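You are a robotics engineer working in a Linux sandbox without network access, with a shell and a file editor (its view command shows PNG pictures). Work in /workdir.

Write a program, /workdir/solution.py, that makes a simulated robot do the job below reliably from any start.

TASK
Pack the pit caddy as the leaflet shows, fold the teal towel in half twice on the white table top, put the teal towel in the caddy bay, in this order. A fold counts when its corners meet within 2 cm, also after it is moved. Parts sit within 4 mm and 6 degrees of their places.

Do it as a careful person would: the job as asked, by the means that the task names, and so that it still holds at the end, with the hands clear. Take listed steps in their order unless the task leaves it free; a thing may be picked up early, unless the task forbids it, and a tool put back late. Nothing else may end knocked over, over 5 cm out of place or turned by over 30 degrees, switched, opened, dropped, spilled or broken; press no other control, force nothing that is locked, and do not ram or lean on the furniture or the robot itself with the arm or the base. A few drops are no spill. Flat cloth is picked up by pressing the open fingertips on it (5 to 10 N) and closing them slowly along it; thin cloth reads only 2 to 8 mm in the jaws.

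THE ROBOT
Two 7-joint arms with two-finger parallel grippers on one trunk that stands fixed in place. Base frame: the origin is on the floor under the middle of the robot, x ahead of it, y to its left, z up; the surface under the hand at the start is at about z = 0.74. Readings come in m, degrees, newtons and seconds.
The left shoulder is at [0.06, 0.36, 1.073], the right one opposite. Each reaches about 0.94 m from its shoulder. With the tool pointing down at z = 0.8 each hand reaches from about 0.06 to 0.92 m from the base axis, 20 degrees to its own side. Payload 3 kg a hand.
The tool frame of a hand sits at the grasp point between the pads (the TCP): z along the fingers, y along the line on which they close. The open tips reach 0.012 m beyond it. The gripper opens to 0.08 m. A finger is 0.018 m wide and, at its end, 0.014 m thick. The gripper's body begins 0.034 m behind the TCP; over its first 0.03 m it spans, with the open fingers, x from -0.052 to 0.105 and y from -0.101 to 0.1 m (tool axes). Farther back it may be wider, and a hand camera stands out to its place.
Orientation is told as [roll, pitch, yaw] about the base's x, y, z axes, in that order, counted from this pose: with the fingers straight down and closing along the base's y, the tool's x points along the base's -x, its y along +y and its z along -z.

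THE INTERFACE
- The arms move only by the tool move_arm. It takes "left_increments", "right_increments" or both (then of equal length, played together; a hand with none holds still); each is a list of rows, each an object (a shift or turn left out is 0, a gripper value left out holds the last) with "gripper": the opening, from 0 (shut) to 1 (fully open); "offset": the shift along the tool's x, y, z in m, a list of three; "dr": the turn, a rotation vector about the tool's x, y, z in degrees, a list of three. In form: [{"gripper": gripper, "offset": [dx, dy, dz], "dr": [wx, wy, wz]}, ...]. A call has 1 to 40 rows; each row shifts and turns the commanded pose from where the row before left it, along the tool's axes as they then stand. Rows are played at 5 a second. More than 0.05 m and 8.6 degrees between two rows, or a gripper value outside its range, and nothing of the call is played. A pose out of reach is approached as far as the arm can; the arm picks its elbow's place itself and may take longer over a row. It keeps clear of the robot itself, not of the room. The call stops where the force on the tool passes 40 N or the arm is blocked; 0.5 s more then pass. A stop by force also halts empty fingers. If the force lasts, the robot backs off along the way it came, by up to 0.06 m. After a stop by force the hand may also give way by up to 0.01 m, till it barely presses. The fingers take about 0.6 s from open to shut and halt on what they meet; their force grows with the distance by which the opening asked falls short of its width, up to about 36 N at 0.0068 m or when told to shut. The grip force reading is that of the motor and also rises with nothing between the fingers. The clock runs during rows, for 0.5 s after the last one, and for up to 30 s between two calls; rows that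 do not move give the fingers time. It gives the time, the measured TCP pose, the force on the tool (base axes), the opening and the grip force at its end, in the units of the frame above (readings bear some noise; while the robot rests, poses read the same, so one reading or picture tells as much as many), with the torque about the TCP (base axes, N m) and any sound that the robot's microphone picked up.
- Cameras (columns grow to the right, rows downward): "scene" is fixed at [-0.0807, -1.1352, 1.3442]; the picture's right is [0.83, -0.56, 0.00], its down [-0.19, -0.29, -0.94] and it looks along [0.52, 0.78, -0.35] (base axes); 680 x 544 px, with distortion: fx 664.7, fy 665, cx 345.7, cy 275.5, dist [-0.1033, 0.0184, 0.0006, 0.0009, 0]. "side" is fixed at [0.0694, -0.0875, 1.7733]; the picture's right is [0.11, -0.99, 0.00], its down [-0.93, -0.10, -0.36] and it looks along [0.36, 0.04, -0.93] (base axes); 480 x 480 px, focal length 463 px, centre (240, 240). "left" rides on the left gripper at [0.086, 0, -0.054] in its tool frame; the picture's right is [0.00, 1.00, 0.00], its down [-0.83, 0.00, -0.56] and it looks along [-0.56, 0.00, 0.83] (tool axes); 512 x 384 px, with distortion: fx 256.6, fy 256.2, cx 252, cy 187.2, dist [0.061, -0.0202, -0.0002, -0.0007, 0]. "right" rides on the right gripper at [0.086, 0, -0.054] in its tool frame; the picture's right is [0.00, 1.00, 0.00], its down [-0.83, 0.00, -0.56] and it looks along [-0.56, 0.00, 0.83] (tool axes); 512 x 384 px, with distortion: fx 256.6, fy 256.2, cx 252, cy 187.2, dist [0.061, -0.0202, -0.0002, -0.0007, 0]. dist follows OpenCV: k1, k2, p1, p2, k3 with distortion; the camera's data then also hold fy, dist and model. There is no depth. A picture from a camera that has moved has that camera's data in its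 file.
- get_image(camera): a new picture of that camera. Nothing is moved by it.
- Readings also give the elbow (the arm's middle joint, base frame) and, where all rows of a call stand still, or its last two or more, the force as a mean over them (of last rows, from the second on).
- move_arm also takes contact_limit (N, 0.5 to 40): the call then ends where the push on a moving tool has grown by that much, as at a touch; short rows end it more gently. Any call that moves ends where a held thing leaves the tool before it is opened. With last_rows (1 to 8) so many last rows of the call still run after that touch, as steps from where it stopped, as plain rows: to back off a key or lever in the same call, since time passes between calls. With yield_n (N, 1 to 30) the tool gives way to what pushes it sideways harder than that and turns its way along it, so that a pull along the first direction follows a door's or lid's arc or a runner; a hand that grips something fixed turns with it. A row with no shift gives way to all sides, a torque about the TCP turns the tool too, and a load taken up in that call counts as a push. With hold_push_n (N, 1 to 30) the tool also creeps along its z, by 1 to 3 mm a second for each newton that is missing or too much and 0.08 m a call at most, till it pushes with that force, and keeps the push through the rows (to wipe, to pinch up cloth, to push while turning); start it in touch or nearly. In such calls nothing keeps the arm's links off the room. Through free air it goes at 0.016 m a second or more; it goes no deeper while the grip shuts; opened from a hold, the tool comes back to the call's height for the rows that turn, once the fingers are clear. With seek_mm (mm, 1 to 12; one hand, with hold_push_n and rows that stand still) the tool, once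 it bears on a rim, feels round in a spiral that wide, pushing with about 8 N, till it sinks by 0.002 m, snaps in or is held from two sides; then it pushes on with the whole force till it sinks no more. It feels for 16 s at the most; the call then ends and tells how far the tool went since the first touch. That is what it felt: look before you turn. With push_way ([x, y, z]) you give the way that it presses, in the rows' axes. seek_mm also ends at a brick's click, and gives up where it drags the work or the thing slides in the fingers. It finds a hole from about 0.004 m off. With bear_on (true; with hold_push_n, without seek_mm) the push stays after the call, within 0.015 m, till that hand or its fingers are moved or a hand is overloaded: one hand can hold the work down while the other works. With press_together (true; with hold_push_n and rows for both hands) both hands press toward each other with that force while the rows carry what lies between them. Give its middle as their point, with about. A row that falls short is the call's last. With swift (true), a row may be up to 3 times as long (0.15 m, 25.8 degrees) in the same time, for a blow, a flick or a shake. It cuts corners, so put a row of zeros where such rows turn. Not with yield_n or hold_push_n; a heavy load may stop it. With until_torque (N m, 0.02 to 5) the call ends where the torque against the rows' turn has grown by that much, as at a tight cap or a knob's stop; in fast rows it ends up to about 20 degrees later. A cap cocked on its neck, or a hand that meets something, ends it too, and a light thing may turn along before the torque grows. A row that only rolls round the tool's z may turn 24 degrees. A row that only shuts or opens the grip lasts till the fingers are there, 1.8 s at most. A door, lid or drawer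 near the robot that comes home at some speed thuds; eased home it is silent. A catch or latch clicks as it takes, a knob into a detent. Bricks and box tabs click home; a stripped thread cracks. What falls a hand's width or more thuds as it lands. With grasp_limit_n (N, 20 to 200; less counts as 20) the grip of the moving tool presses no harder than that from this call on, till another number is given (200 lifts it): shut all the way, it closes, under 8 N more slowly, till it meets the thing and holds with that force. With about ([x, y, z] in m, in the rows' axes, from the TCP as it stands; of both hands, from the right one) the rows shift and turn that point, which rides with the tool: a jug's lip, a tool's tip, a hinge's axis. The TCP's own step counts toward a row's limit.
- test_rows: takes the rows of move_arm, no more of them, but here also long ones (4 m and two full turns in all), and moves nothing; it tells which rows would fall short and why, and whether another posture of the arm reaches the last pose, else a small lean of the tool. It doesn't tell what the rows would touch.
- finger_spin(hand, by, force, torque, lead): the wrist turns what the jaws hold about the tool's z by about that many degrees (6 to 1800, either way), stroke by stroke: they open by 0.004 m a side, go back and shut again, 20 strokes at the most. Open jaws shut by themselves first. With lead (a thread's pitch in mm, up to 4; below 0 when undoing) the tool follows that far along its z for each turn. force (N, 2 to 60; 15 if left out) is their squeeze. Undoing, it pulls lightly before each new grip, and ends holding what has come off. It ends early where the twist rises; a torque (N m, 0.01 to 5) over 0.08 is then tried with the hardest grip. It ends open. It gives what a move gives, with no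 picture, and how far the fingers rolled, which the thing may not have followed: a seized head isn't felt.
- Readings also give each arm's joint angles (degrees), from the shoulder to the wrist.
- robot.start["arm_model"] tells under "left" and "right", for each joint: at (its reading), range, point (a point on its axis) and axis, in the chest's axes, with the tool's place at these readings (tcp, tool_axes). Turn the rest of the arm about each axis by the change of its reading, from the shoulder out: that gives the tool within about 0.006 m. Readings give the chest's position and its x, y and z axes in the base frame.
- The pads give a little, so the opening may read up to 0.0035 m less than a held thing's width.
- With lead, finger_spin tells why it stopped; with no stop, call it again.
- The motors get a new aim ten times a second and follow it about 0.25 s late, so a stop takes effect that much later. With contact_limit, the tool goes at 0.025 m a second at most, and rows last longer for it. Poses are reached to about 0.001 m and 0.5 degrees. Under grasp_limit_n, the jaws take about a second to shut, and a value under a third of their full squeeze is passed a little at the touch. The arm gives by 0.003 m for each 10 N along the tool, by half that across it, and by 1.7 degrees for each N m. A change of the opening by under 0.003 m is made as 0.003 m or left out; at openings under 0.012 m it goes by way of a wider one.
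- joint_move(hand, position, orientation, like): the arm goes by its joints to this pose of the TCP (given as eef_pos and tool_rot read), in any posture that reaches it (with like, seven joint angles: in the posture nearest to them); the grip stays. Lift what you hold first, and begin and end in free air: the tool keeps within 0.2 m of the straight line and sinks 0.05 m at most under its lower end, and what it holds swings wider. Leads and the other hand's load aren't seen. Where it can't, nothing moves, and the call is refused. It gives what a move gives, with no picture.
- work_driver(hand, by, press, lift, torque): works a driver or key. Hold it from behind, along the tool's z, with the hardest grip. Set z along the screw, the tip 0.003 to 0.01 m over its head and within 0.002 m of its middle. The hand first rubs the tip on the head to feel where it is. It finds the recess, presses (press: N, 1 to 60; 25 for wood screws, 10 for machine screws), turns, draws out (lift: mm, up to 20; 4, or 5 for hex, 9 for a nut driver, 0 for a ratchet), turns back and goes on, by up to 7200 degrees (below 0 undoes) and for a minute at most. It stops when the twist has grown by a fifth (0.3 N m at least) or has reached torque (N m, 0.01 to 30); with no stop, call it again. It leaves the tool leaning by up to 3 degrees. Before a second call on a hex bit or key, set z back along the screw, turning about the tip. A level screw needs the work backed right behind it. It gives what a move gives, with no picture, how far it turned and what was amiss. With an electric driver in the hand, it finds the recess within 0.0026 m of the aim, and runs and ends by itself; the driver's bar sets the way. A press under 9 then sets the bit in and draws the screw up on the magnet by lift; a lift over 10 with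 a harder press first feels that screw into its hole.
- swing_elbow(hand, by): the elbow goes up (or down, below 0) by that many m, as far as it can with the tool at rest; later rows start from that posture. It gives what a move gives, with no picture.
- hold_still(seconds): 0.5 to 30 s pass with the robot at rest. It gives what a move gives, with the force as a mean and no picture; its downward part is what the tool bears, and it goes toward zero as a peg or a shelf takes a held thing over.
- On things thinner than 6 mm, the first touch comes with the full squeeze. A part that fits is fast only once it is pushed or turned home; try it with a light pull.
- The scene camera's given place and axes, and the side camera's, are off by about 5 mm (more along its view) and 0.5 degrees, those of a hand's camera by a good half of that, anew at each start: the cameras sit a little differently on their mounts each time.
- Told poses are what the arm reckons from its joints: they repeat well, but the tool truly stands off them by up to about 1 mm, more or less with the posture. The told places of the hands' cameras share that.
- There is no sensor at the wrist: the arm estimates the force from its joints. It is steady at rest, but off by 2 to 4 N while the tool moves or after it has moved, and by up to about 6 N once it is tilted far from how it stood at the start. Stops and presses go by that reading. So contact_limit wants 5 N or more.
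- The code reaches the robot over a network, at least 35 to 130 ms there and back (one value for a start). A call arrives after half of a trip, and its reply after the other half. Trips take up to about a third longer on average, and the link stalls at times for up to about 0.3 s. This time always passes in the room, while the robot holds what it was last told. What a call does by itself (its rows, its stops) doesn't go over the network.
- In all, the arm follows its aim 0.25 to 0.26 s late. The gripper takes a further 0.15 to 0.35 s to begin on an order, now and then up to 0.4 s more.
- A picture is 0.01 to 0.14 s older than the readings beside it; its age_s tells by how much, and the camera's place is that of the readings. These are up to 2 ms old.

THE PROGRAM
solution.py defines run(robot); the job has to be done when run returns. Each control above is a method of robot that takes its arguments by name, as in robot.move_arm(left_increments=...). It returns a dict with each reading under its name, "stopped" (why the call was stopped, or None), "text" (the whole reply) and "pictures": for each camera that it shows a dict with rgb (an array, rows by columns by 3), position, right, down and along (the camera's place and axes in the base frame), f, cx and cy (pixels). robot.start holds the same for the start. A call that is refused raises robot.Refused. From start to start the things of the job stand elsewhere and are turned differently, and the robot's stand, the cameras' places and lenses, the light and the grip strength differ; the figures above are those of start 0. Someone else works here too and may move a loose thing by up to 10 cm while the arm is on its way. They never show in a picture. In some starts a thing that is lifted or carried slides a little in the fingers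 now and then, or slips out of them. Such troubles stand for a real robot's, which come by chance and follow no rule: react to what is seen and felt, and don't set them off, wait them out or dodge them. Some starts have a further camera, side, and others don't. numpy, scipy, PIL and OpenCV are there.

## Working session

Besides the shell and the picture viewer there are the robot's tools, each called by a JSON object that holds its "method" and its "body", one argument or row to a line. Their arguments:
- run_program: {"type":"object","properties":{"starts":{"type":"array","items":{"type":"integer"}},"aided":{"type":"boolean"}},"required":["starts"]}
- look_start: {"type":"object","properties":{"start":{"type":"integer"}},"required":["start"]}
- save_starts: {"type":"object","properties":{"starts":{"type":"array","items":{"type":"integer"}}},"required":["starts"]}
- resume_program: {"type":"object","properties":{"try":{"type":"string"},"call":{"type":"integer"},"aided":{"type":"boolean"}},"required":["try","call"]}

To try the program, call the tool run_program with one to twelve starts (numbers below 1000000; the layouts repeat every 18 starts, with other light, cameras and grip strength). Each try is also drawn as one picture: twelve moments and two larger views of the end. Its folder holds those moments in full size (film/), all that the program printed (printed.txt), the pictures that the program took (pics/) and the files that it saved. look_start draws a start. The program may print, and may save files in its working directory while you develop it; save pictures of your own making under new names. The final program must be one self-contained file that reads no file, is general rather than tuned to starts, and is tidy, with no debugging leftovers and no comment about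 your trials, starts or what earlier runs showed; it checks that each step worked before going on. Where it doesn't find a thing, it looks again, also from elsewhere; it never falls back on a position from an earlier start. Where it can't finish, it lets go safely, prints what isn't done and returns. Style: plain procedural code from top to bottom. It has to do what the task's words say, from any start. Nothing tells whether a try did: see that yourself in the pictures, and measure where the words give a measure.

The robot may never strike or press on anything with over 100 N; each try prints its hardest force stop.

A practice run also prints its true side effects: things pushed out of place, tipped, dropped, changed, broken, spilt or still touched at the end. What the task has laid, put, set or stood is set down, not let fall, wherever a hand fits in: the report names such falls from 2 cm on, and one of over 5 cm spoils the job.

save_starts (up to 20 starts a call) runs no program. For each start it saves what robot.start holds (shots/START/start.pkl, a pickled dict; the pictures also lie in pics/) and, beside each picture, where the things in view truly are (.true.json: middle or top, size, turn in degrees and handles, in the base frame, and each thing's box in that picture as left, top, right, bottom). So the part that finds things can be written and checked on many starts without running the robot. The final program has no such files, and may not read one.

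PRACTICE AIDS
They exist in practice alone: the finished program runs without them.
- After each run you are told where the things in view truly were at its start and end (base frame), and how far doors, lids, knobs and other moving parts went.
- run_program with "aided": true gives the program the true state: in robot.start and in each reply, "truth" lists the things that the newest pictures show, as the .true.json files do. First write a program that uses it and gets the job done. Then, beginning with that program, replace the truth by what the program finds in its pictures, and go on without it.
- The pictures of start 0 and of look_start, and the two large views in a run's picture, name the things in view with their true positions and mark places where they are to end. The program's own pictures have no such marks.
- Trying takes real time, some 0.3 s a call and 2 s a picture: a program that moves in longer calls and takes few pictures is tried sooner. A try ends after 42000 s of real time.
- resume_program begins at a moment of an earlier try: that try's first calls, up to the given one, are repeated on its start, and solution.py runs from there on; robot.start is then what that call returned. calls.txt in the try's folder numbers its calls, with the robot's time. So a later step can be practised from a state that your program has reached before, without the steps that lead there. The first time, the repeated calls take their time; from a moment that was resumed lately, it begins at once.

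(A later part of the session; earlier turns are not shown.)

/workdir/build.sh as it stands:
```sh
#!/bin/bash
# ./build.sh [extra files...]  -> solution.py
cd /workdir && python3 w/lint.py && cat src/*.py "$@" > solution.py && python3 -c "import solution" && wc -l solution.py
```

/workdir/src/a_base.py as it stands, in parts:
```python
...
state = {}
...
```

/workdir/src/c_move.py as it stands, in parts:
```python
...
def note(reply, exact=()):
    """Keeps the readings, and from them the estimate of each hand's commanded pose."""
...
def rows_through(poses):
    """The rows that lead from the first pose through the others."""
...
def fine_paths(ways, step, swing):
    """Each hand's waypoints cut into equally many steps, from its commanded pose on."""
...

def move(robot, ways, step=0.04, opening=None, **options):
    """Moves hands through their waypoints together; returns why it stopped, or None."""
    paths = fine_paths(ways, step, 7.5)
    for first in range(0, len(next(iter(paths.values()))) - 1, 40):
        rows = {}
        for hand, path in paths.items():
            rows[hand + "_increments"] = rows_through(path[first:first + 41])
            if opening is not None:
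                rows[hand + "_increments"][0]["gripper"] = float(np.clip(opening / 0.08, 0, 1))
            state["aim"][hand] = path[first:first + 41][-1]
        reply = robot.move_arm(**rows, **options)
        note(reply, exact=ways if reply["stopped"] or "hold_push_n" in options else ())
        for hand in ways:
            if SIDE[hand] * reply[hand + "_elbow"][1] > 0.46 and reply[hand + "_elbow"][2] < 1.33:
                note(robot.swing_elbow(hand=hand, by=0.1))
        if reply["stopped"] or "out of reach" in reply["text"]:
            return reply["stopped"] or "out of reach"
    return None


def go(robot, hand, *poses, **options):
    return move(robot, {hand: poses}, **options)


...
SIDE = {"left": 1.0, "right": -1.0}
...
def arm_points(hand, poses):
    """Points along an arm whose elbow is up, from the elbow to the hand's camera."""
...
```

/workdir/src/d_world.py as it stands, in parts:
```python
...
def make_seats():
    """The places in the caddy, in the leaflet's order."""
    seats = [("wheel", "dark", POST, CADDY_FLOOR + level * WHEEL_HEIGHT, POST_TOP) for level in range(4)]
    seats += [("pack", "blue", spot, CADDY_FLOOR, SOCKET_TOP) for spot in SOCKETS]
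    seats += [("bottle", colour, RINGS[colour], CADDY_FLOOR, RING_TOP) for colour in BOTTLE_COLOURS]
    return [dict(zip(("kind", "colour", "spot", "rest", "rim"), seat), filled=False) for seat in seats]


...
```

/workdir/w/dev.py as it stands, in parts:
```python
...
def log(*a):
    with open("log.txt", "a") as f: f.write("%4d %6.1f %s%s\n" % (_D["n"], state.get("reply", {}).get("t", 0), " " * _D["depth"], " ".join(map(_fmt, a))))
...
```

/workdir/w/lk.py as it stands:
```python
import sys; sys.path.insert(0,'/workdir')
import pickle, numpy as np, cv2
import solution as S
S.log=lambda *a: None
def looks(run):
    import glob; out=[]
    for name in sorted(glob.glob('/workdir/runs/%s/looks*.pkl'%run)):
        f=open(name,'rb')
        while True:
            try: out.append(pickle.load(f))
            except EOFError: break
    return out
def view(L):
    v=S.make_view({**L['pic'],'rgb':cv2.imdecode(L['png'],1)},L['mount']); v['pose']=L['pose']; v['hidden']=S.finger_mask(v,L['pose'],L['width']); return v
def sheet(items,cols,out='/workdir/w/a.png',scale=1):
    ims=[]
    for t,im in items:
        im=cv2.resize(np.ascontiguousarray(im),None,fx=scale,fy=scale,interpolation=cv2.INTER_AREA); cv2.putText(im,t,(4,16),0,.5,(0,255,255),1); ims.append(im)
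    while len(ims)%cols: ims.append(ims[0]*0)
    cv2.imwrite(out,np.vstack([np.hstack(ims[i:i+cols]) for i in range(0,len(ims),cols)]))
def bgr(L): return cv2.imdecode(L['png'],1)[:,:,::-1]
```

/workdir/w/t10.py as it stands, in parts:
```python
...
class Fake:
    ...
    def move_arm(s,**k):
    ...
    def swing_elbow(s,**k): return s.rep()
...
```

```bash
cd /workdir; ls; ls runs 2>/dev/null | tail -20
```

```text
build.sh
ckpt
pics
runs
shots
solution.py
src
start0
w
058_start0
058_start10
058_start12
058_start13
058_start16
058_start2
058_start3
058_start5
058_start6
058_start8
059_start0
059_start10
059_start12
059_start13
059_start16
059_start2
059_start3
059_start5
059_start6
059_start8
```

```bash
cd /workdir && python3 w/picks.py runs/059_start{0,2,10,12,16,6} | cut -c1-150; cat w/strip.py; cat w/t10.py
```

```text
# strip.py RUN... : per round the seen state + the hanging towel after the shake
import sys,glob,cv2,numpy as np,os,re
rows=[]
for run in sys.argv[1:]:
    d='/workdir/runs/%s/'%run; cells=[]
    names=sorted(glob.glob(d+'s??_see.png')); log=open(d+'log.txt').read(); parts=log.split('TRUE')[1:]
    for f,p in zip(names,parts):
        if not re.search('plan_lift|> fold|> draw|END',p): continue
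        k=os.path.basename(f)[1:3]; a=cv2.resize(cv2.imread(f),(160,160),interpolation=cv2.INTER_AREA); cv2.putText(a,run[9:]+'/'+k,(2,12),0,.4,(0,0,255),1)
        h=cv2.imread(d+'h%s_b.jpg'%k)
        if h is None: b=a*0
        else:
            hsv=cv2.cvtColor(h,cv2.COLOR_BGR2HSV); m=(abs(hsv[...,0].astype(int)-88)<12)&(hsv[...,1]>70)&(hsv[...,2]>50); m[400:]=0
            n,l,st,c=cv2.connectedComponentsWithStats(np.uint8(m)); x,y=c[1+st[1:,4].argmax()].astype(int) if n>1 else (340,272)
            b=cv2.resize(cv2.getRectSubPix(h,(240,240),(int(x),int(y))),(160,160),interpolation=cv2.INTER_AREA)
        cells.append(np.vstack([a,b]))
    cells=(cells+[cells[0]*0]*12)[:12]; rows.append(np.hstack(cells))
cv2.imwrite('/workdir/w/a.png',np.vstack(rows))
from lk import *
import time
D=pickle.load(open('ds2.pkl','rb'))
class Fake:
    Refused=KeyError
    def __init__(s): s.p={h:S.state['pose'][h].copy() for h in S.HANDS}; s.w={h:.08 for h in S.HANDS}; s.calls=0; s.rows=0
    def rep(s):
        r={'stopped':None,'text':'every row is in reach','t':0}
        for h in S.HANDS: r.update({h+'_eef_pos':s.p[h][:3],h+'_tool_rot':s.p[h][3:],h+'_gripper_width':s.w[h],h+'_elbow':[0,0,1.4]})
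        return r
    def move_arm(s,**k):
        s.calls+=1
        for h in S.HANDS:
            rows=k.get(h+'_increments',[]); assert len(rows)<=40
            for r in rows:
                ax=S.tool_axes(s.p[h]); o=np.array(r.get('offset',[0,0,0])); d=np.array(r.get('dr',[0,0,0.]))
                m=3 if k.get('swift') else 1
                assert S.length(o)<=.05*m and S.length(d)<=8.6*m,(o,d)
                s.p[h]=S.pose_from(s.p[h][:3]+ax@o,ax@S.Rotation.from_rotvec(d,degrees=True).as_matrix())
                if 'gripper' in r: s.w[h]=max(r['gripper']*.08,.0022)
        return s.rep()
    def test_rows(s,**k): return s.rep()
    def swing_elbow(s,**k): return s.rep()
def room_for(st):
    S.state['heaps']=st['heaps']; (x,y),(low,high)=S.state['walls']-S.ROOM,S.work_area()
    cells=S.lattice(np.arange(low[0],high[0],.01),np.arange(low[1],high[1],.01)); sh=(len(np.arange(low[0],high[0],.01)),-1)
    bare=(cells[:,0]>x-.185).reshape(sh)
    return np.minimum(S.ndimage.distance_transform_edt(bare)*.02,S.cKDTree(S.obstacles()[:,:2]).query(cells)[0].reshape(sh))
items=[]
pl=S._pl2
for d in D:
    S.state.update(d['L'][1]['state']); st=pickle.load(open('../runs/%s/state.pkl'%d['run'],'rb')); S.state['heaps']=st['heaps']; S.state['room']=room_for(st); S.state['dice']=np.random.default_rng(1); S.state['towel']=S.centre_of(d['o'])
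    vs=[view(L) for L in d['L']]; o=d['o']; cs=S.corners_of(o,vs)
    R=Fake()
    x, y = np.clip(S.state["towel"], [0.45, -0.4], [0.6, 0.15])
    S.move(R, S.abreast({hand: np.array([x - 0.09 * side, y + 0.145 * side, .74 + 0.36, 0, -3, -90 * side]) for hand, side in S.SIDE.items()}))
    got={}
    def p(*a):
        got['r']=pl(*a); return got['r']
    S.plan_lift=p; gu=[]; S.give_up=lambda r: gu.append(1)
    S.pull_taut=lambda r,w: .3
    t=time.time(); S.spread_once(R,o,cs); picks,poses=got['r']
    dist=[(h[0],int(S.length(d['tc'][:,:2]-c['tip']).argmin()),int(1000*S.length(d['tc'][:,:2]-c['tip']).min())) for h,c in picks.items()]
    print(d['run'],d['n'],dist,'giveup'*len(gu),R.calls,'%.1fs'%(time.time()-t))
    mid=S.centre_of(o); lo,hi,res=mid-.24,mid+.24,.002; im=S.plane_img(min(vs,key=lambda v:S.length(v['at'][:2]-mid)),lo,hi,res)
    px=lambda p:(int((hi[1]-p[1])/res),int((hi[0]-p[0])/res))
    for q in poses.values():
        for s in(-1,1): cv2.circle(im,px(q[:2]+s*.032*S.direction(q[5]+90)),3,(0,0,255),-1)
    for k,q in enumerate(d['tc']): cv2.putText(im,str(k),px(q),0,.4,(255,0,255),1)
    items.append(('%s/%d'%(d['run'][9:],d['n']),im[:240,:240]))
sheet(items,8)Traceback (most recent call last):
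  File "/workdir/w/picks.py", line 3, in <module>
    txt=open('/workdir/runs/%s/log.txt'%run).read()
        ~~~~^^^^^^^^^^^^^^^^^^^^^^^^^^^^^^^^
FileNotFoundError: [Errno 2] No such file or directory: '/workdir/runs/runs/059_start0/log.txt'
```

```bash
cd /workdir && python3 w/strip.py runs/059_start0 runs/059_start16 2>/dev/null; ls -la w/a.png
```

```text
-rw-r--r-- 1 agent agent 1954579 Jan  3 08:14 w/a.png
```

View /workdir/w/a.png

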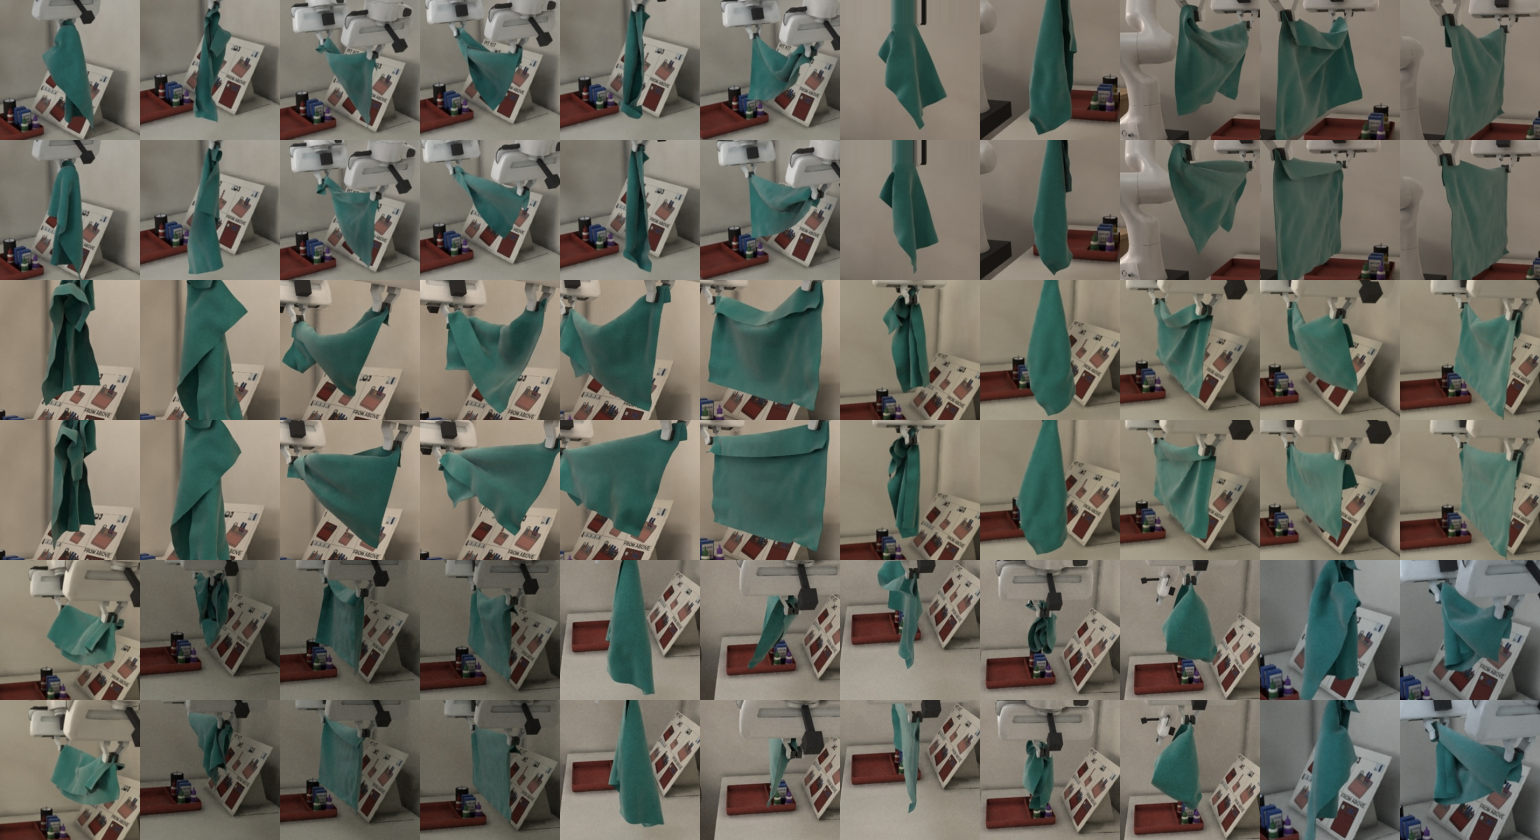

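```bash
cd /workdir && python3 w/picks.py 059_start{0,2,16,5} | cut -c1-150; python3 w/strip.py 059_start0 059_start2 059_start16 2>/dev/null
```

```text
== 059_start0
 311 r:c0@1(9) w4.5 lay  0.7071 -0.7071 => sides [10 14  7 20]
 335 r:c2@5(5) w2.6 lay -0.2588  0.9659 => sides [ 7 16 19 30]
 365 l:c3@5(19) w4.2 r:c0@5(9) w2.6 taut0.293 lay -0.9135 -0.4067 => sides [16 19 17 29]
 393 l:c3@3(18) w6.4 r:c1@5(11) w2.6 taut0.373 lay 0.9781 0.2079 => sides [ 8 16 14 26]
 427 r:c0@3(8) w5.8 lay  0.7071 -0.7071 => sides [ 3 34 22 38]
 451 l:c2@5(17) w2.9 r:c1@2(5) w2.9 taut0.374 lay 0.9781 0.2079 => sides [ 3 39 24 39]
 479 l:c3@5(19) w2.6 r:c1@2(3) w4.8 taut0.342 lay -0.9781 -0.2079 => sides [ 3 36 22 37]
 533 l:c0@3(9) w2.6 lay -0.7071 -0.7071 => sides [13 30 18 25]
 557 l:c2@5(13) w2.2 r:c0@2(13) w3.5 taut0.421 lay 0.809  0.5878 => sides [24 32 23 36]
 587 l:c2@4(20) w2.6 r:c1@5(16) w2.2 taut0.328 lay -0.9781 -0.2079 => sides [23 38 22 39]
== 059_start2
 505 r:c1@4(8) w3.5 lay -0.  1. => sides [15 34  8 28]
 535 l:c1@3(12) w3.2 r:c3@5(8) w2.2 taut0.426 lay -0.6691 -0.7431 => sides [10 31 22 35]
 569 l:c1@4(8) w3.2 r:c3@2(21) w2.7 taut0.422 lay 0.809  0.5878 => sides [24 36 11 30]
 603 l:c1@2(22) w2.7 r:c2@5(7) w2.4 taut0.337 lay -0.9135 -0.4067 => sides [20 37 23 24]
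 637 l:c1@4(16) w3.2 r:c2@5(17) w2.4 taut0.334 lay -0.9135 -0.4067 => sides [19 38 24 28]
 671 l:c1@4(16) w3.0 r:c3@5(19) w2.4 taut0.430 lay 0.809  0.5878 => sides [14 31 23 36]
 699 l:c0@5(9) w2.4 r:c2@5(18) w2.4 taut0.382 lay -0.6691 -0.7431 => sides [18 39 20 36]
 733 l:c1@4(17) w3.0 r:c3@4(18) w2.2 taut0.383 lay 0.809  0.5878 => sides [24 35 14 28]
 767 l:c1@2(22) w3.0 r:c2@5(9) w2.4 taut0.344 lay -0.6691 -0.7431 => sides [21 37 16 14]
 795 l:c0@4(16) w2.4 r:c2@2(14) w1.6 taut0.413 lay 0.809  0.5878 => sides [23 33 23 35]
 823 l:c0@2(20) w3.5 r:c3@5(18) w2.4 taut0.343 lay -0.6691 -0.7431 => sides [21 21 21 38]
== 059_start16
 445 r:c1@4(9) w3.6 lay  0.7071 -0.7071 => sides [18 19 13 14]
 469 l:c3@3(10) w2.4 r:c1@4(17) w3.2 taut0.414 lay -1. -0. => sides [22 32 26 37]
 503 l:c3@2(24) w2.4 r:c0@5(16) w2.8 taut0.367 lay 1. 0. => sides [22 21 23 38]
 531 l:c3@4(20) w3.2 r:c0@3(14) w2.8 taut0.33 lay -1. -0. => sides [17 17 22 38]
 592 l:c2@2(4) w3.2 lay 0.7071 0.7071 => sides [ 5  3 14  9]
 616 l:c2@4(5) w8.4 lay -0.7071 -0.7071 => sides [ 5  5 18 16]
 674 l:c3@3(11) w3.6 r:c1@2(4) w6.0 taut0.168 lay 1. 0. => sides [ 6  5 21 17]
 702 l:c3@3(14) w4.8 r:c1@2(3) w6.4 taut0.176 lay 1. 0. => sides [ 7  4 20 16]
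 730 l:c3@3(17) w4.0 r:c1@1(3) w7.6 taut0.209 lay 1. 0. => sides [10  9 20 22]
== 059_start5
 424 r:c1@3(6) w5.0 lay  0.7071 -0.7071 => sides [10 15 10 15]
 448 r:c3@5(5) w4.6 lay -0.2588  0.9659 => sides [18 36 13 28]
 478 l:c2@5(10) w2.6 r:c1@5(13) w2.6 taut0.352 lay 0.9781 0.2079 => sides [19 38  4 35]
 506 l:c3@3(6) w3.3 r:c1@3(19) w3.6 taut0.384 lay -0.6691 -0.7431 => sides [14 36 11 32]
 540 l:c2@5(7) w2.3 r:c1@3(14) w3.3 taut0.382 lay 0.809  0.5878 => sides [21 37  9 38]
 580 l:c3@4(9) w2.3 r:c0@5(17) w2.3 taut0.371 lay -0.9781 -0.2079 => sides [20 39 20 38]
 608 l:c2@5(16) w2.3 r:c1@5(16) w2.3 taut0.366 lay 0.9781 0.2079 => sides [20 39 20 39]
 636 FOLD taut0.373 lay 0.5   0.866 => sides [ 1 39  1 39]
 662 FOLD lay 0.1646 0.9864 => sides [2 1 1 2]
```

View /workdir/w/a.png

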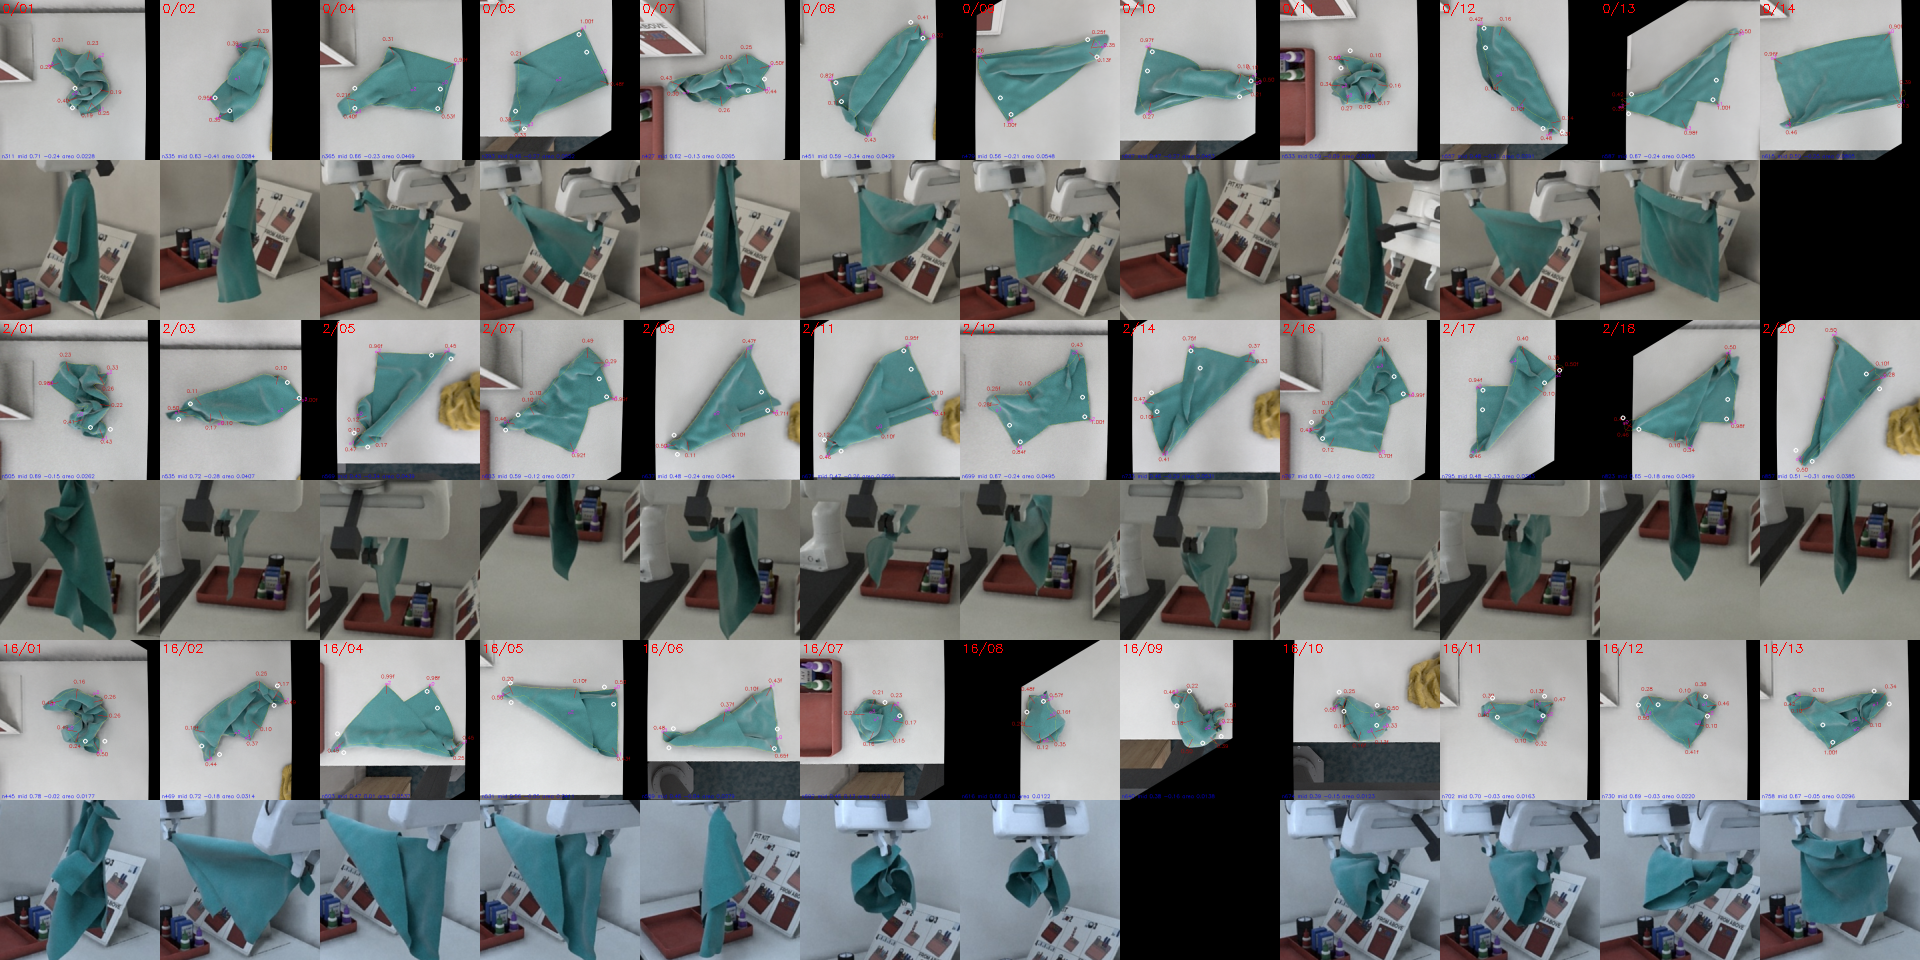

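```bash
cd /workdir && cp -r src w/src_bak_059 && python3 - <<'EOF'
import re
def sub(path, old, new):
    s=open(path).read(); assert s.count(old)==1,(path,old[:60],s.count(old)); open(path,'w').write(s.replace(old,new))
# ---- moving: keep the elbows up
sub('src/c_move.py','''def move(robot, ways, step=0.04, opening=None, **options):
    """Moves hands through their waypoints together; returns why it stopped, or None."""
    paths = fine_paths(ways, step, 7.5)
    for first in range(0, len(next(iter(paths.values()))) - 1, 40):
        rows = {}
        for hand, path in paths.items():
            rows[hand + "_increments"] = rows_through(path[first:first + 41])
            if opening is not None:
                rows[hand + "_increments"][0]["gripper"] = float(np.clip(opening / 0.08, 0, 1))
            state["aim"][hand] = path[first:first + 41][-1]
        reply = robot.move_arm(**rows, **options)
        note(reply, exact=ways if reply["stopped"] or "hold_push_n" in options else ())
        for hand in ways:
            if SIDE[hand] * reply[hand + "_elbow"][1] > 0.46 and reply[hand + "_elbow"][2] < 1.33:
                note(robot.swing_elbow(hand=hand, by=0.1))
        if reply["stopped"] or "out of reach" in reply["text"]:
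''','''def mind_elbow(robot, hand):
    """Raises an elbow that has swung outward, away from the wall beside the robot."""
    pose = state["pose"][hand]
    astray = np.array(state["reply"][hand + "_elbow"]) - arm_points(hand, pose)[0]
    if SIDE[hand] * astray[1] > 0.1 and pose[2] > state["table"] + 0.1:
        note(robot.swing_elbow(hand=hand, by=0.2))


def move(robot, ways, step=0.04, opening=None, **options):
    """Moves hands through their waypoints together; returns why it stopped, or None."""
    paths, batch = fine_paths(ways, step, 7.5), 10 if step >= 0.02 else 40
    for first in range(0, len(next(iter(paths.values()))) - 1, batch):
        rows = {}
        for hand, path in paths.items():
            stretch = path[first:first + batch + 1]
            rows[hand + "_increments"] = rows_through(stretch)
            if opening is not None:
                rows[hand + "_increments"][0]["gripper"] = float(np.clip(opening / 0.08, 0, 1))
            state["aim"][hand] = stretch[-1]
        reply = robot.move_arm(**rows, **options)
        note(reply, exact=ways if reply["stopped"] else ())
        for hand in ways:
            mind_elbow(robot, hand)
        if reply["stopped"] or "out of reach" in reply["text"]:
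''')
EOF
grep -h -B3 -A3 "outside" runs/059_start12/log.txt | cut -c1-260 | head -50; grep -c SWING runs/059_start*/log.txt; head -c 1500 runs/059_start12/calls.txt
```

```text
 304  367.8   set_jaws  left 0 -> 0.0173 
 307  370.2  pick_up -> <red bottle [-0.3  0.1 70.5] z[-0.2  0. ] y170 s0.77> 
 307  370.2  > insert  <red bottle [-0.3  0.1 70.5] z[-0.2  0. ] y170 s0.77> seat(red bottle 0.004) <red bottle [474.  258.8 744. ] z[0. 0.] y-60> 0.2035
 308  370.2   STOP stopped in row 13 (left hand): the arm was blocked (forearm on something outside); the commanded pose is now the measured one [] [l, [0.4689 0.2459 0.9444], [ 0.4 -0.3 -1.8], 0.0171]
 309  373.5   STOP stopped in row 2 (left hand): the arm was blocked (forearm on something outside); the commanded pose is now the measured one [] [l, [0.4717 0.2503 0.9433], [-0.4  0.7 -2.8], 0.0171]
 310  374.6   STOP stopped in row 2 (left hand): the arm was blocked (forearm on something outside); the commanded pose is now the measured one [] [l, [0.4712 0.2516 0.9426], [-0.4 -0.5 -1.5], 0.0171]
 310  375.8  insert -> [False, <red bottle [-0.3  0.1 70.5] z[-0.2  0. ] y170 s0.77>] 
 310  375.8  > set_down  left <red bottle [-0.3  0.1 70.5] z[-0.2  0. ] y170 s0.77> <red bottle [ 300.5 -157.1  740. ] z[0. 0.] y0 s0.77> 0.2035
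 312  379.7   check_grip view312l left <red bottle [-0.3  0.1 70.5] z[-0.2  0. ] y170 s0.77> -> <red bottle [-0.4  0.1 70.7] z[-0.2  0. ] y170 s0.77> 
--
 328  401.0   set_jaws  left 0 -> 0.0173 
 331  403.4  pick_up -> <red bottle [ 0.4 -0.1 70.6] z[ 0. -0.] y170 s0.79> 
 331  403.4  > insert  <red bottle [ 0.4 -0.1 70.6] z[ 0. -0.] y170 s0.79> seat(red bottle 0.004) <red bottle [474.  258.9 744. ] z[0. 0.] y-60> 0.2035
 332  403.4   STOP stopped in row 13 (left hand): the arm was blocked (forearm on something outside); the commanded pose is now the measured one [] [l, [0.4521 0.2056 0.942 ], [-0.5 -1.  -0.8], 0.0171]
 333  406.5   STOP stopped in row 3 (left hand): the arm was blocked (forearm on something outside); the commanded pose is now the measured one [] [l, [0.453  0.2069 0.9429], [ 0.2 -0.5 -2.1], 0.0171]
 334  407.6   STOP stopped in row 3 (left hand): the arm was blocked (forearm on something outside); the commanded pose is now the measured one [] [l, [0.453  0.2083 0.9434], [-0.8 -0.1 -2.5], 0.0171]
 334  408.6  insert -> [False, <red bottle [ 0.4 -0.1 70.6] z[ 0. -0.] y170 s0.79>] 
 334  408.6  > set_down  left <red bottle [ 0.4 -0.1 70.6] z[ 0. -0.] y170 s0.79> <red bottle [ 300.4 -158.1  740. ] z[0. 0.] y0 s0.79> 0.2035
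 336  411.4   check_grip view336l left <red bottle [ 0.4 -0.1 70.6] z[ 0. -0.] y170 s0.79> -> <red bottle [ 0.3 -0.1 70.6] z[ 0. -0.] y170 s0.79> 
--
 554  834.0 TRUE [ 0.461 -0.266  0.741  0.449 -0.336  0.756  0.494 -0.334  0.758  0.531 -0.293  0.741] [0.073 0.045 0.058 0.075 0.077 0.094]
 554  834.0 clean_edge -> None 
 554  834.0 > spread_once
 555  834.0   STOP stopped in row 13 (left hand): the arm was blocked (forearm on something outside); the commanded pose is now the measured one [] [l, [0.4231 0.2233 1.0866], [ 0.7 -0.1 -2.7], 0.0799]
 556  838.1   in_reach -> True 
 556  838.1  plan_lift -> [{right:{tip:[ 0.5011 -0.3397],inward:[-0.376   0.9266],square:0.6853,flat:False,index:64,score:0.3426}}, {right:[  0.4867  -0.3113   0.7536   0.      12.     -42.9156]}] 
 559  845.8   move None [] [r, [ 0.4874 -0.3109  0.7603], [1.9 0.6 3.4], 0.05]
--
 736 1199.1 spread_once -> None 
 737 1199.1 STOP stopped in row 20 (left hand): the arm was blocked; the commanded pose is now the measured one [] [l, [0.4619 0.357  1.0738], [-0.4 -0.1 -2.3], 0.0797] [r, [ 0.4906 -0.4994  1.0732], [-1.3 -0.9 -1.6], 0.0799]
 738 1203.6 STOP stopped in row 3 (left hand): the arm was blocked; the commanded pose is now the measured one [] [l, [0.4627 0.3653 1.0729], [-0.2  0.3 -3.2], 0.0797]
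 740 1208.0 STOP stopped in row 4 (left hand): the arm was blocked (forearm on something outside); the commanded pose is now the measured one [] [l, [0.4625 0.3982 1.0725], [ 0.1 -0.6 -1.3], 0.0797]
 741 1211.6 END [True, True, True, True, True, True, True, True, True, True]
runs/059_start0/log.txt:28
runs/059_start10/log.txt:30
runs/059_start12/log.txt:35
runs/059_start13/log.txt:58
runs/059_start16/log.txt:26
runs/059_start2/log.txt:40
runs/059_start3/log.txt:35
runs/059_start5/log.txt:28
runs/059_start6/log.txt:34
runs/059_start8/log.txt:19
1 1.9 s move_arm
2 2.0 s get_image
3 2.2 s get_image
4 2.2 s get_image
5 2.4 s get_image
6 5.6 s move_arm
7 5.6 s get_image
8 8.3 s move_arm
9 8.4 s get_image
10 10.5 s move_arm
11 10.6 s test_rows
12 10.8 s test_rows
13 15.0 s move_arm
14 15.0 s get_image
15 17.1 s move_arm
16 17.1 s get_image
17 19.3 s move_arm
18 20.8 s move_arm
19 20.9 s get_image
20 22.1 s move_arm
21 23.2 s move_arm
22 25.8 s move_arm
23 25.8 s get_image
24 26.7 s move_arm
25 26.7 s get_image
26 27.6 s move_arm
27 32.4 s move_arm
28 34.0 s move_arm
29 35.2 s move_arm
30 36.3 s move_arm
31 36.4 s get_image
32 40.4 s move_arm
33 40.5 s get_image
34 41.9 s move_arm
35 43.1 s move_arm
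36 43.3 s test_rows
37 43.4 s test_rows
38 45.1 s move_arm
39 45.2 s get_image
40 47.2 s move_arm
41 47.3 s get_image
42 49.5 s move_arm
43 50.9 s move_arm
44 50.9 s get_image
45 52.1 s move_arm
46 53.2 s move_arm
47 55.4 s move_arm
48 55.5 s get_image
49 57.2 s move_arm
50 59.0 s move_arm
51 60.4 s move_arm
52 61.6 s move_arm
53 62.8 s move_arm
54 65.5 s move_arm
55 65.6 s get_image
56 67.0 s move_arm
57 67.2 s test_rows
58 67.5 s test_rows
59 71.0 s move_arm
60 71.1 s get_image
61 73.1 s move_arm
62 73.2 s get_image
63 75.4 s move_arm
64 76.9 s move_arm
65 77.0 s get_image
66 78.2 s move_arm
67 79.3 s move_arm
68 82.9 s move_arm
69 82.9 s get_image
70 83.8 s move_arm
71 83.8 s get_image
72 84.7 s move_arm
73 89.3 s move_arm
74 90.5 s move_arm
75 91.6 s move_arm
76 92.8 s move_arm
77 92.8 s get_image
78 96.2 s move_arm
79 96.
```

```bash
cd /workdir && grep -h -A1 "plan_transfer" runs/059_start12/log.txt | grep -A1 "red bottle" | cut -c1-260 | head; cat > w/e4.py <<'EOF'

def _run(robot):
    state.update(aim={}, pose={}, width={}, mount={}, table=0.74, seats=make_seats(), parts=[], heaps={})
    note(robot.start)
    globals()["mind_elbow"] = lambda r, h: None
    go(robot, "right", [0.44, -0.52, 1.08, 0, 20, 0])
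    def trace(goal, swing=True):
        if swing: note(robot.swing_elbow(hand="left", by=0.2))
        path = fine_paths({"left": [goal]}, 0.04, 7.5)["left"]
        log("TO", goal)
        for p in path[::-4][::-1]:
            go(robot, "left", p); r = state["reply"]; e = np.array(r["left_elbow"])
            log("E", state["pose"]["left"].round(2), e.round(2), (e - arm_points("left", state["pose"]["left"])[0]).round(2), np.round(r["left_joint angles"]))
    A = [0.35, -0.15, 1.0]; B = [0.474, 0.259, 1.0]
    for g in (A + [0, 0, 10], B + [0, 0, -130], A + [0, 0, -170], B + [0, 20, 0], B + [0, 20, 90], [0.45, 0.0, 1.1, 0, -3, -90], [0.44, 0.42, 1.08, 0, 20, 0], [0.45, 0.0, 1.1, 0, -3, -90]):
        trace(g)
EOF
./build.sh w/dev.py w/e4.py
```

```text
 298  357.9  plan_transfer -> [[  0.3005  -0.1571   0.8105   0.       0.     -10.    ], <red bottle [474.  258.8 744. ] z[0. 0.] y-60>, 0.2035] 
 298  357.9  > pick_up  left <red bottle [ 300.5 -157.1  740. ] z[0. 0.] y0 s0.77> [  0.3005  -0.1571   0.8105   0.       0.     -10.    ] 0.2035
--
 322  391.5  plan_transfer -> [[  0.3004  -0.1581   0.8105   0.       0.     -10.    ], <red bottle [474.  258.9 744. ] z[0. 0.] y-60>, 0.2035] 
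 322  391.5  > pick_up  left <red bottle [ 300.4 -158.1  740. ] z[0. 0.] y0 s0.79> [  0.3004  -0.1581   0.8105   0.       0.     -10.    ] 0.2035
--
 346  422.1  plan_transfer -> [[  0.3     -0.158    0.8105   0.       0.     -10.    ], <red bottle [474.  259.1 744. ] z[0. 0.] y-60>, 0.2035] 
 346  422.1  > pick_up  left <red bottle [ 300. -158.  740.] z[0. 0.] y0 s0.77> [  0.3     -0.158    0.8105   0.       0.     -10.    ] 0.2035
dup []
undefined set() shadow {('seat_goal', 'lift'), ('fill_seat', 'lift'), ('corners_of', 'flat'), ('likeness', 'product'), ('sight_lines', 'flat'), ('pair_merit', 'joined'), ('project', 'flat'), ('add', 'shift'), ('straight_run', 'run'), ('finger_mask', 'block')}
unused ['on_level'] long lines 16
2199 solution.py
```

{"method": "run_program", "body": {
  "starts": [3],
  "aided": true
}}

```text
start 3: the program ran to its end; ended at 67 s after 48 calls; force stops 0; side effects: none; picture: runs/060_start3/film.png
truly, at the start (base frame, m): white dish wheel middle [0.324, 0.259, 0.752], turned 71.0 degrees; white dish wheel middle [0.341, 0.036, 0.752], turned -105.0 degrees; white dish wheel middle [0.495, 0.265, 0.752], turned -89.0 degrees; white dish wheel middle [0.536, 0.076, 0.752], turned 88.0 degrees; red oil bottle middle [0.393, 0.187, 0.784], turned -41.0 degrees; yellow oil bottle middle [0.658, 0.223, 0.784], turned -70.0 degrees; green oil bottle middle [0.428, 0.277, 0.784], turned 68.0 degrees; purple oil bottle middle [0.583, 0.223, 0.784], turned -142.0 degrees; short race pack middle [0.647, 0.335, 0.788], turned -14.0 degrees; short race pack middle [0.46, 0.141, 0.788], turned -29.0 degrees; teal towel middle [0.721, 0.013, 0.76], its own corners [[0.698, 0.044, 0.741], [0.654, -0.048, 0.741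], [0.838, -0.044, 0.741], [0.827, 0.133, 0.741]], 29% lying open; white table top top [0.6, 0.05, 0.74], turned -90.0 degrees; caddy bay top [0.408, 0.48, 0.744], turned -90.0 degrees; pit caddy middle [0.46, 0.48, 0.799], turned -90.0 degrees; leaflet middle [0.802, 0.409, 0.873], turned -86.0 degrees; yellow club t-shirt middle [0.475, -0.308, 0.776], its own corners (two of the hem, then the upper outer ends) [[0.396, -0.308, 0.742], [0.467, -0.297, 0.742], [0.522, -0.4, 0.741], [0.42, -0.225, 0.741]], the middle of its top edge [0.556, -0.32, 0.745], 19% lying open
truly, at the end (base frame, m): white dish wheel middle [0.324, 0.259, 0.752], turned 71.0 degrees; white dish wheel middle [0.341, 0.036, 0.752], turned -105.0 degrees; white dish wheel middle [0.495, 0.265, 0.752], turned -89.0 degrees; white dish wheel middle [0.536, 0.076, 0.752], turned 88.0 degrees; red oil bottle middle [0.393, 0.187, 0.784], turned -41.0 degrees; yellow oil bottle middle [0.658, 0.223, 0.784], turned -70.0 degrees; green oil bottle middle [0.428, 0.277, 0.784], turned 68.0 degrees; purple oil bottle middle [0.583, 0.223, 0.784], turned -142.0 degrees; short race pack middle [0.647, 0.335, 0.788], turned -14.0 degrees; short race pack middle [0.46, 0.141, 0.788], turned -29.0 degrees; teal towel middle [0.721, 0.013, 0.76], its own corners [[0.698, 0.044, 0.741], [0.654, -0.048, 0.741], [0.838, -0.044, 0.741], [0.827, 0.133, 0.741]], 29% lying open; white table top top [0.6, 0.05, 0.74], turned -90.0 degrees; caddy bay top [0.408, 0.48, 0.744], turned -90.0 degrees; folded yellow club t-shirt middle [0.455, -0.585, 0.771], turned -89.0 degrees; folded yellow club t-shirt middle [0.465, -0.581, 0.75], turned -91.0 degrees; yellow club t-shirt middle [0.475, -0.308, 0.776], its own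 corners (two of the hem, then the upper outer ends) [[0.396, -0.308, 0.742], [0.467, -0.297, 0.742], [0.522, -0.4, 0.741], [0.42, -0.225, 0.741]], the middle of its top edge [0.556, -0.32, 0.745], 19% lying open
calls 48 looks 0 filled 0
```

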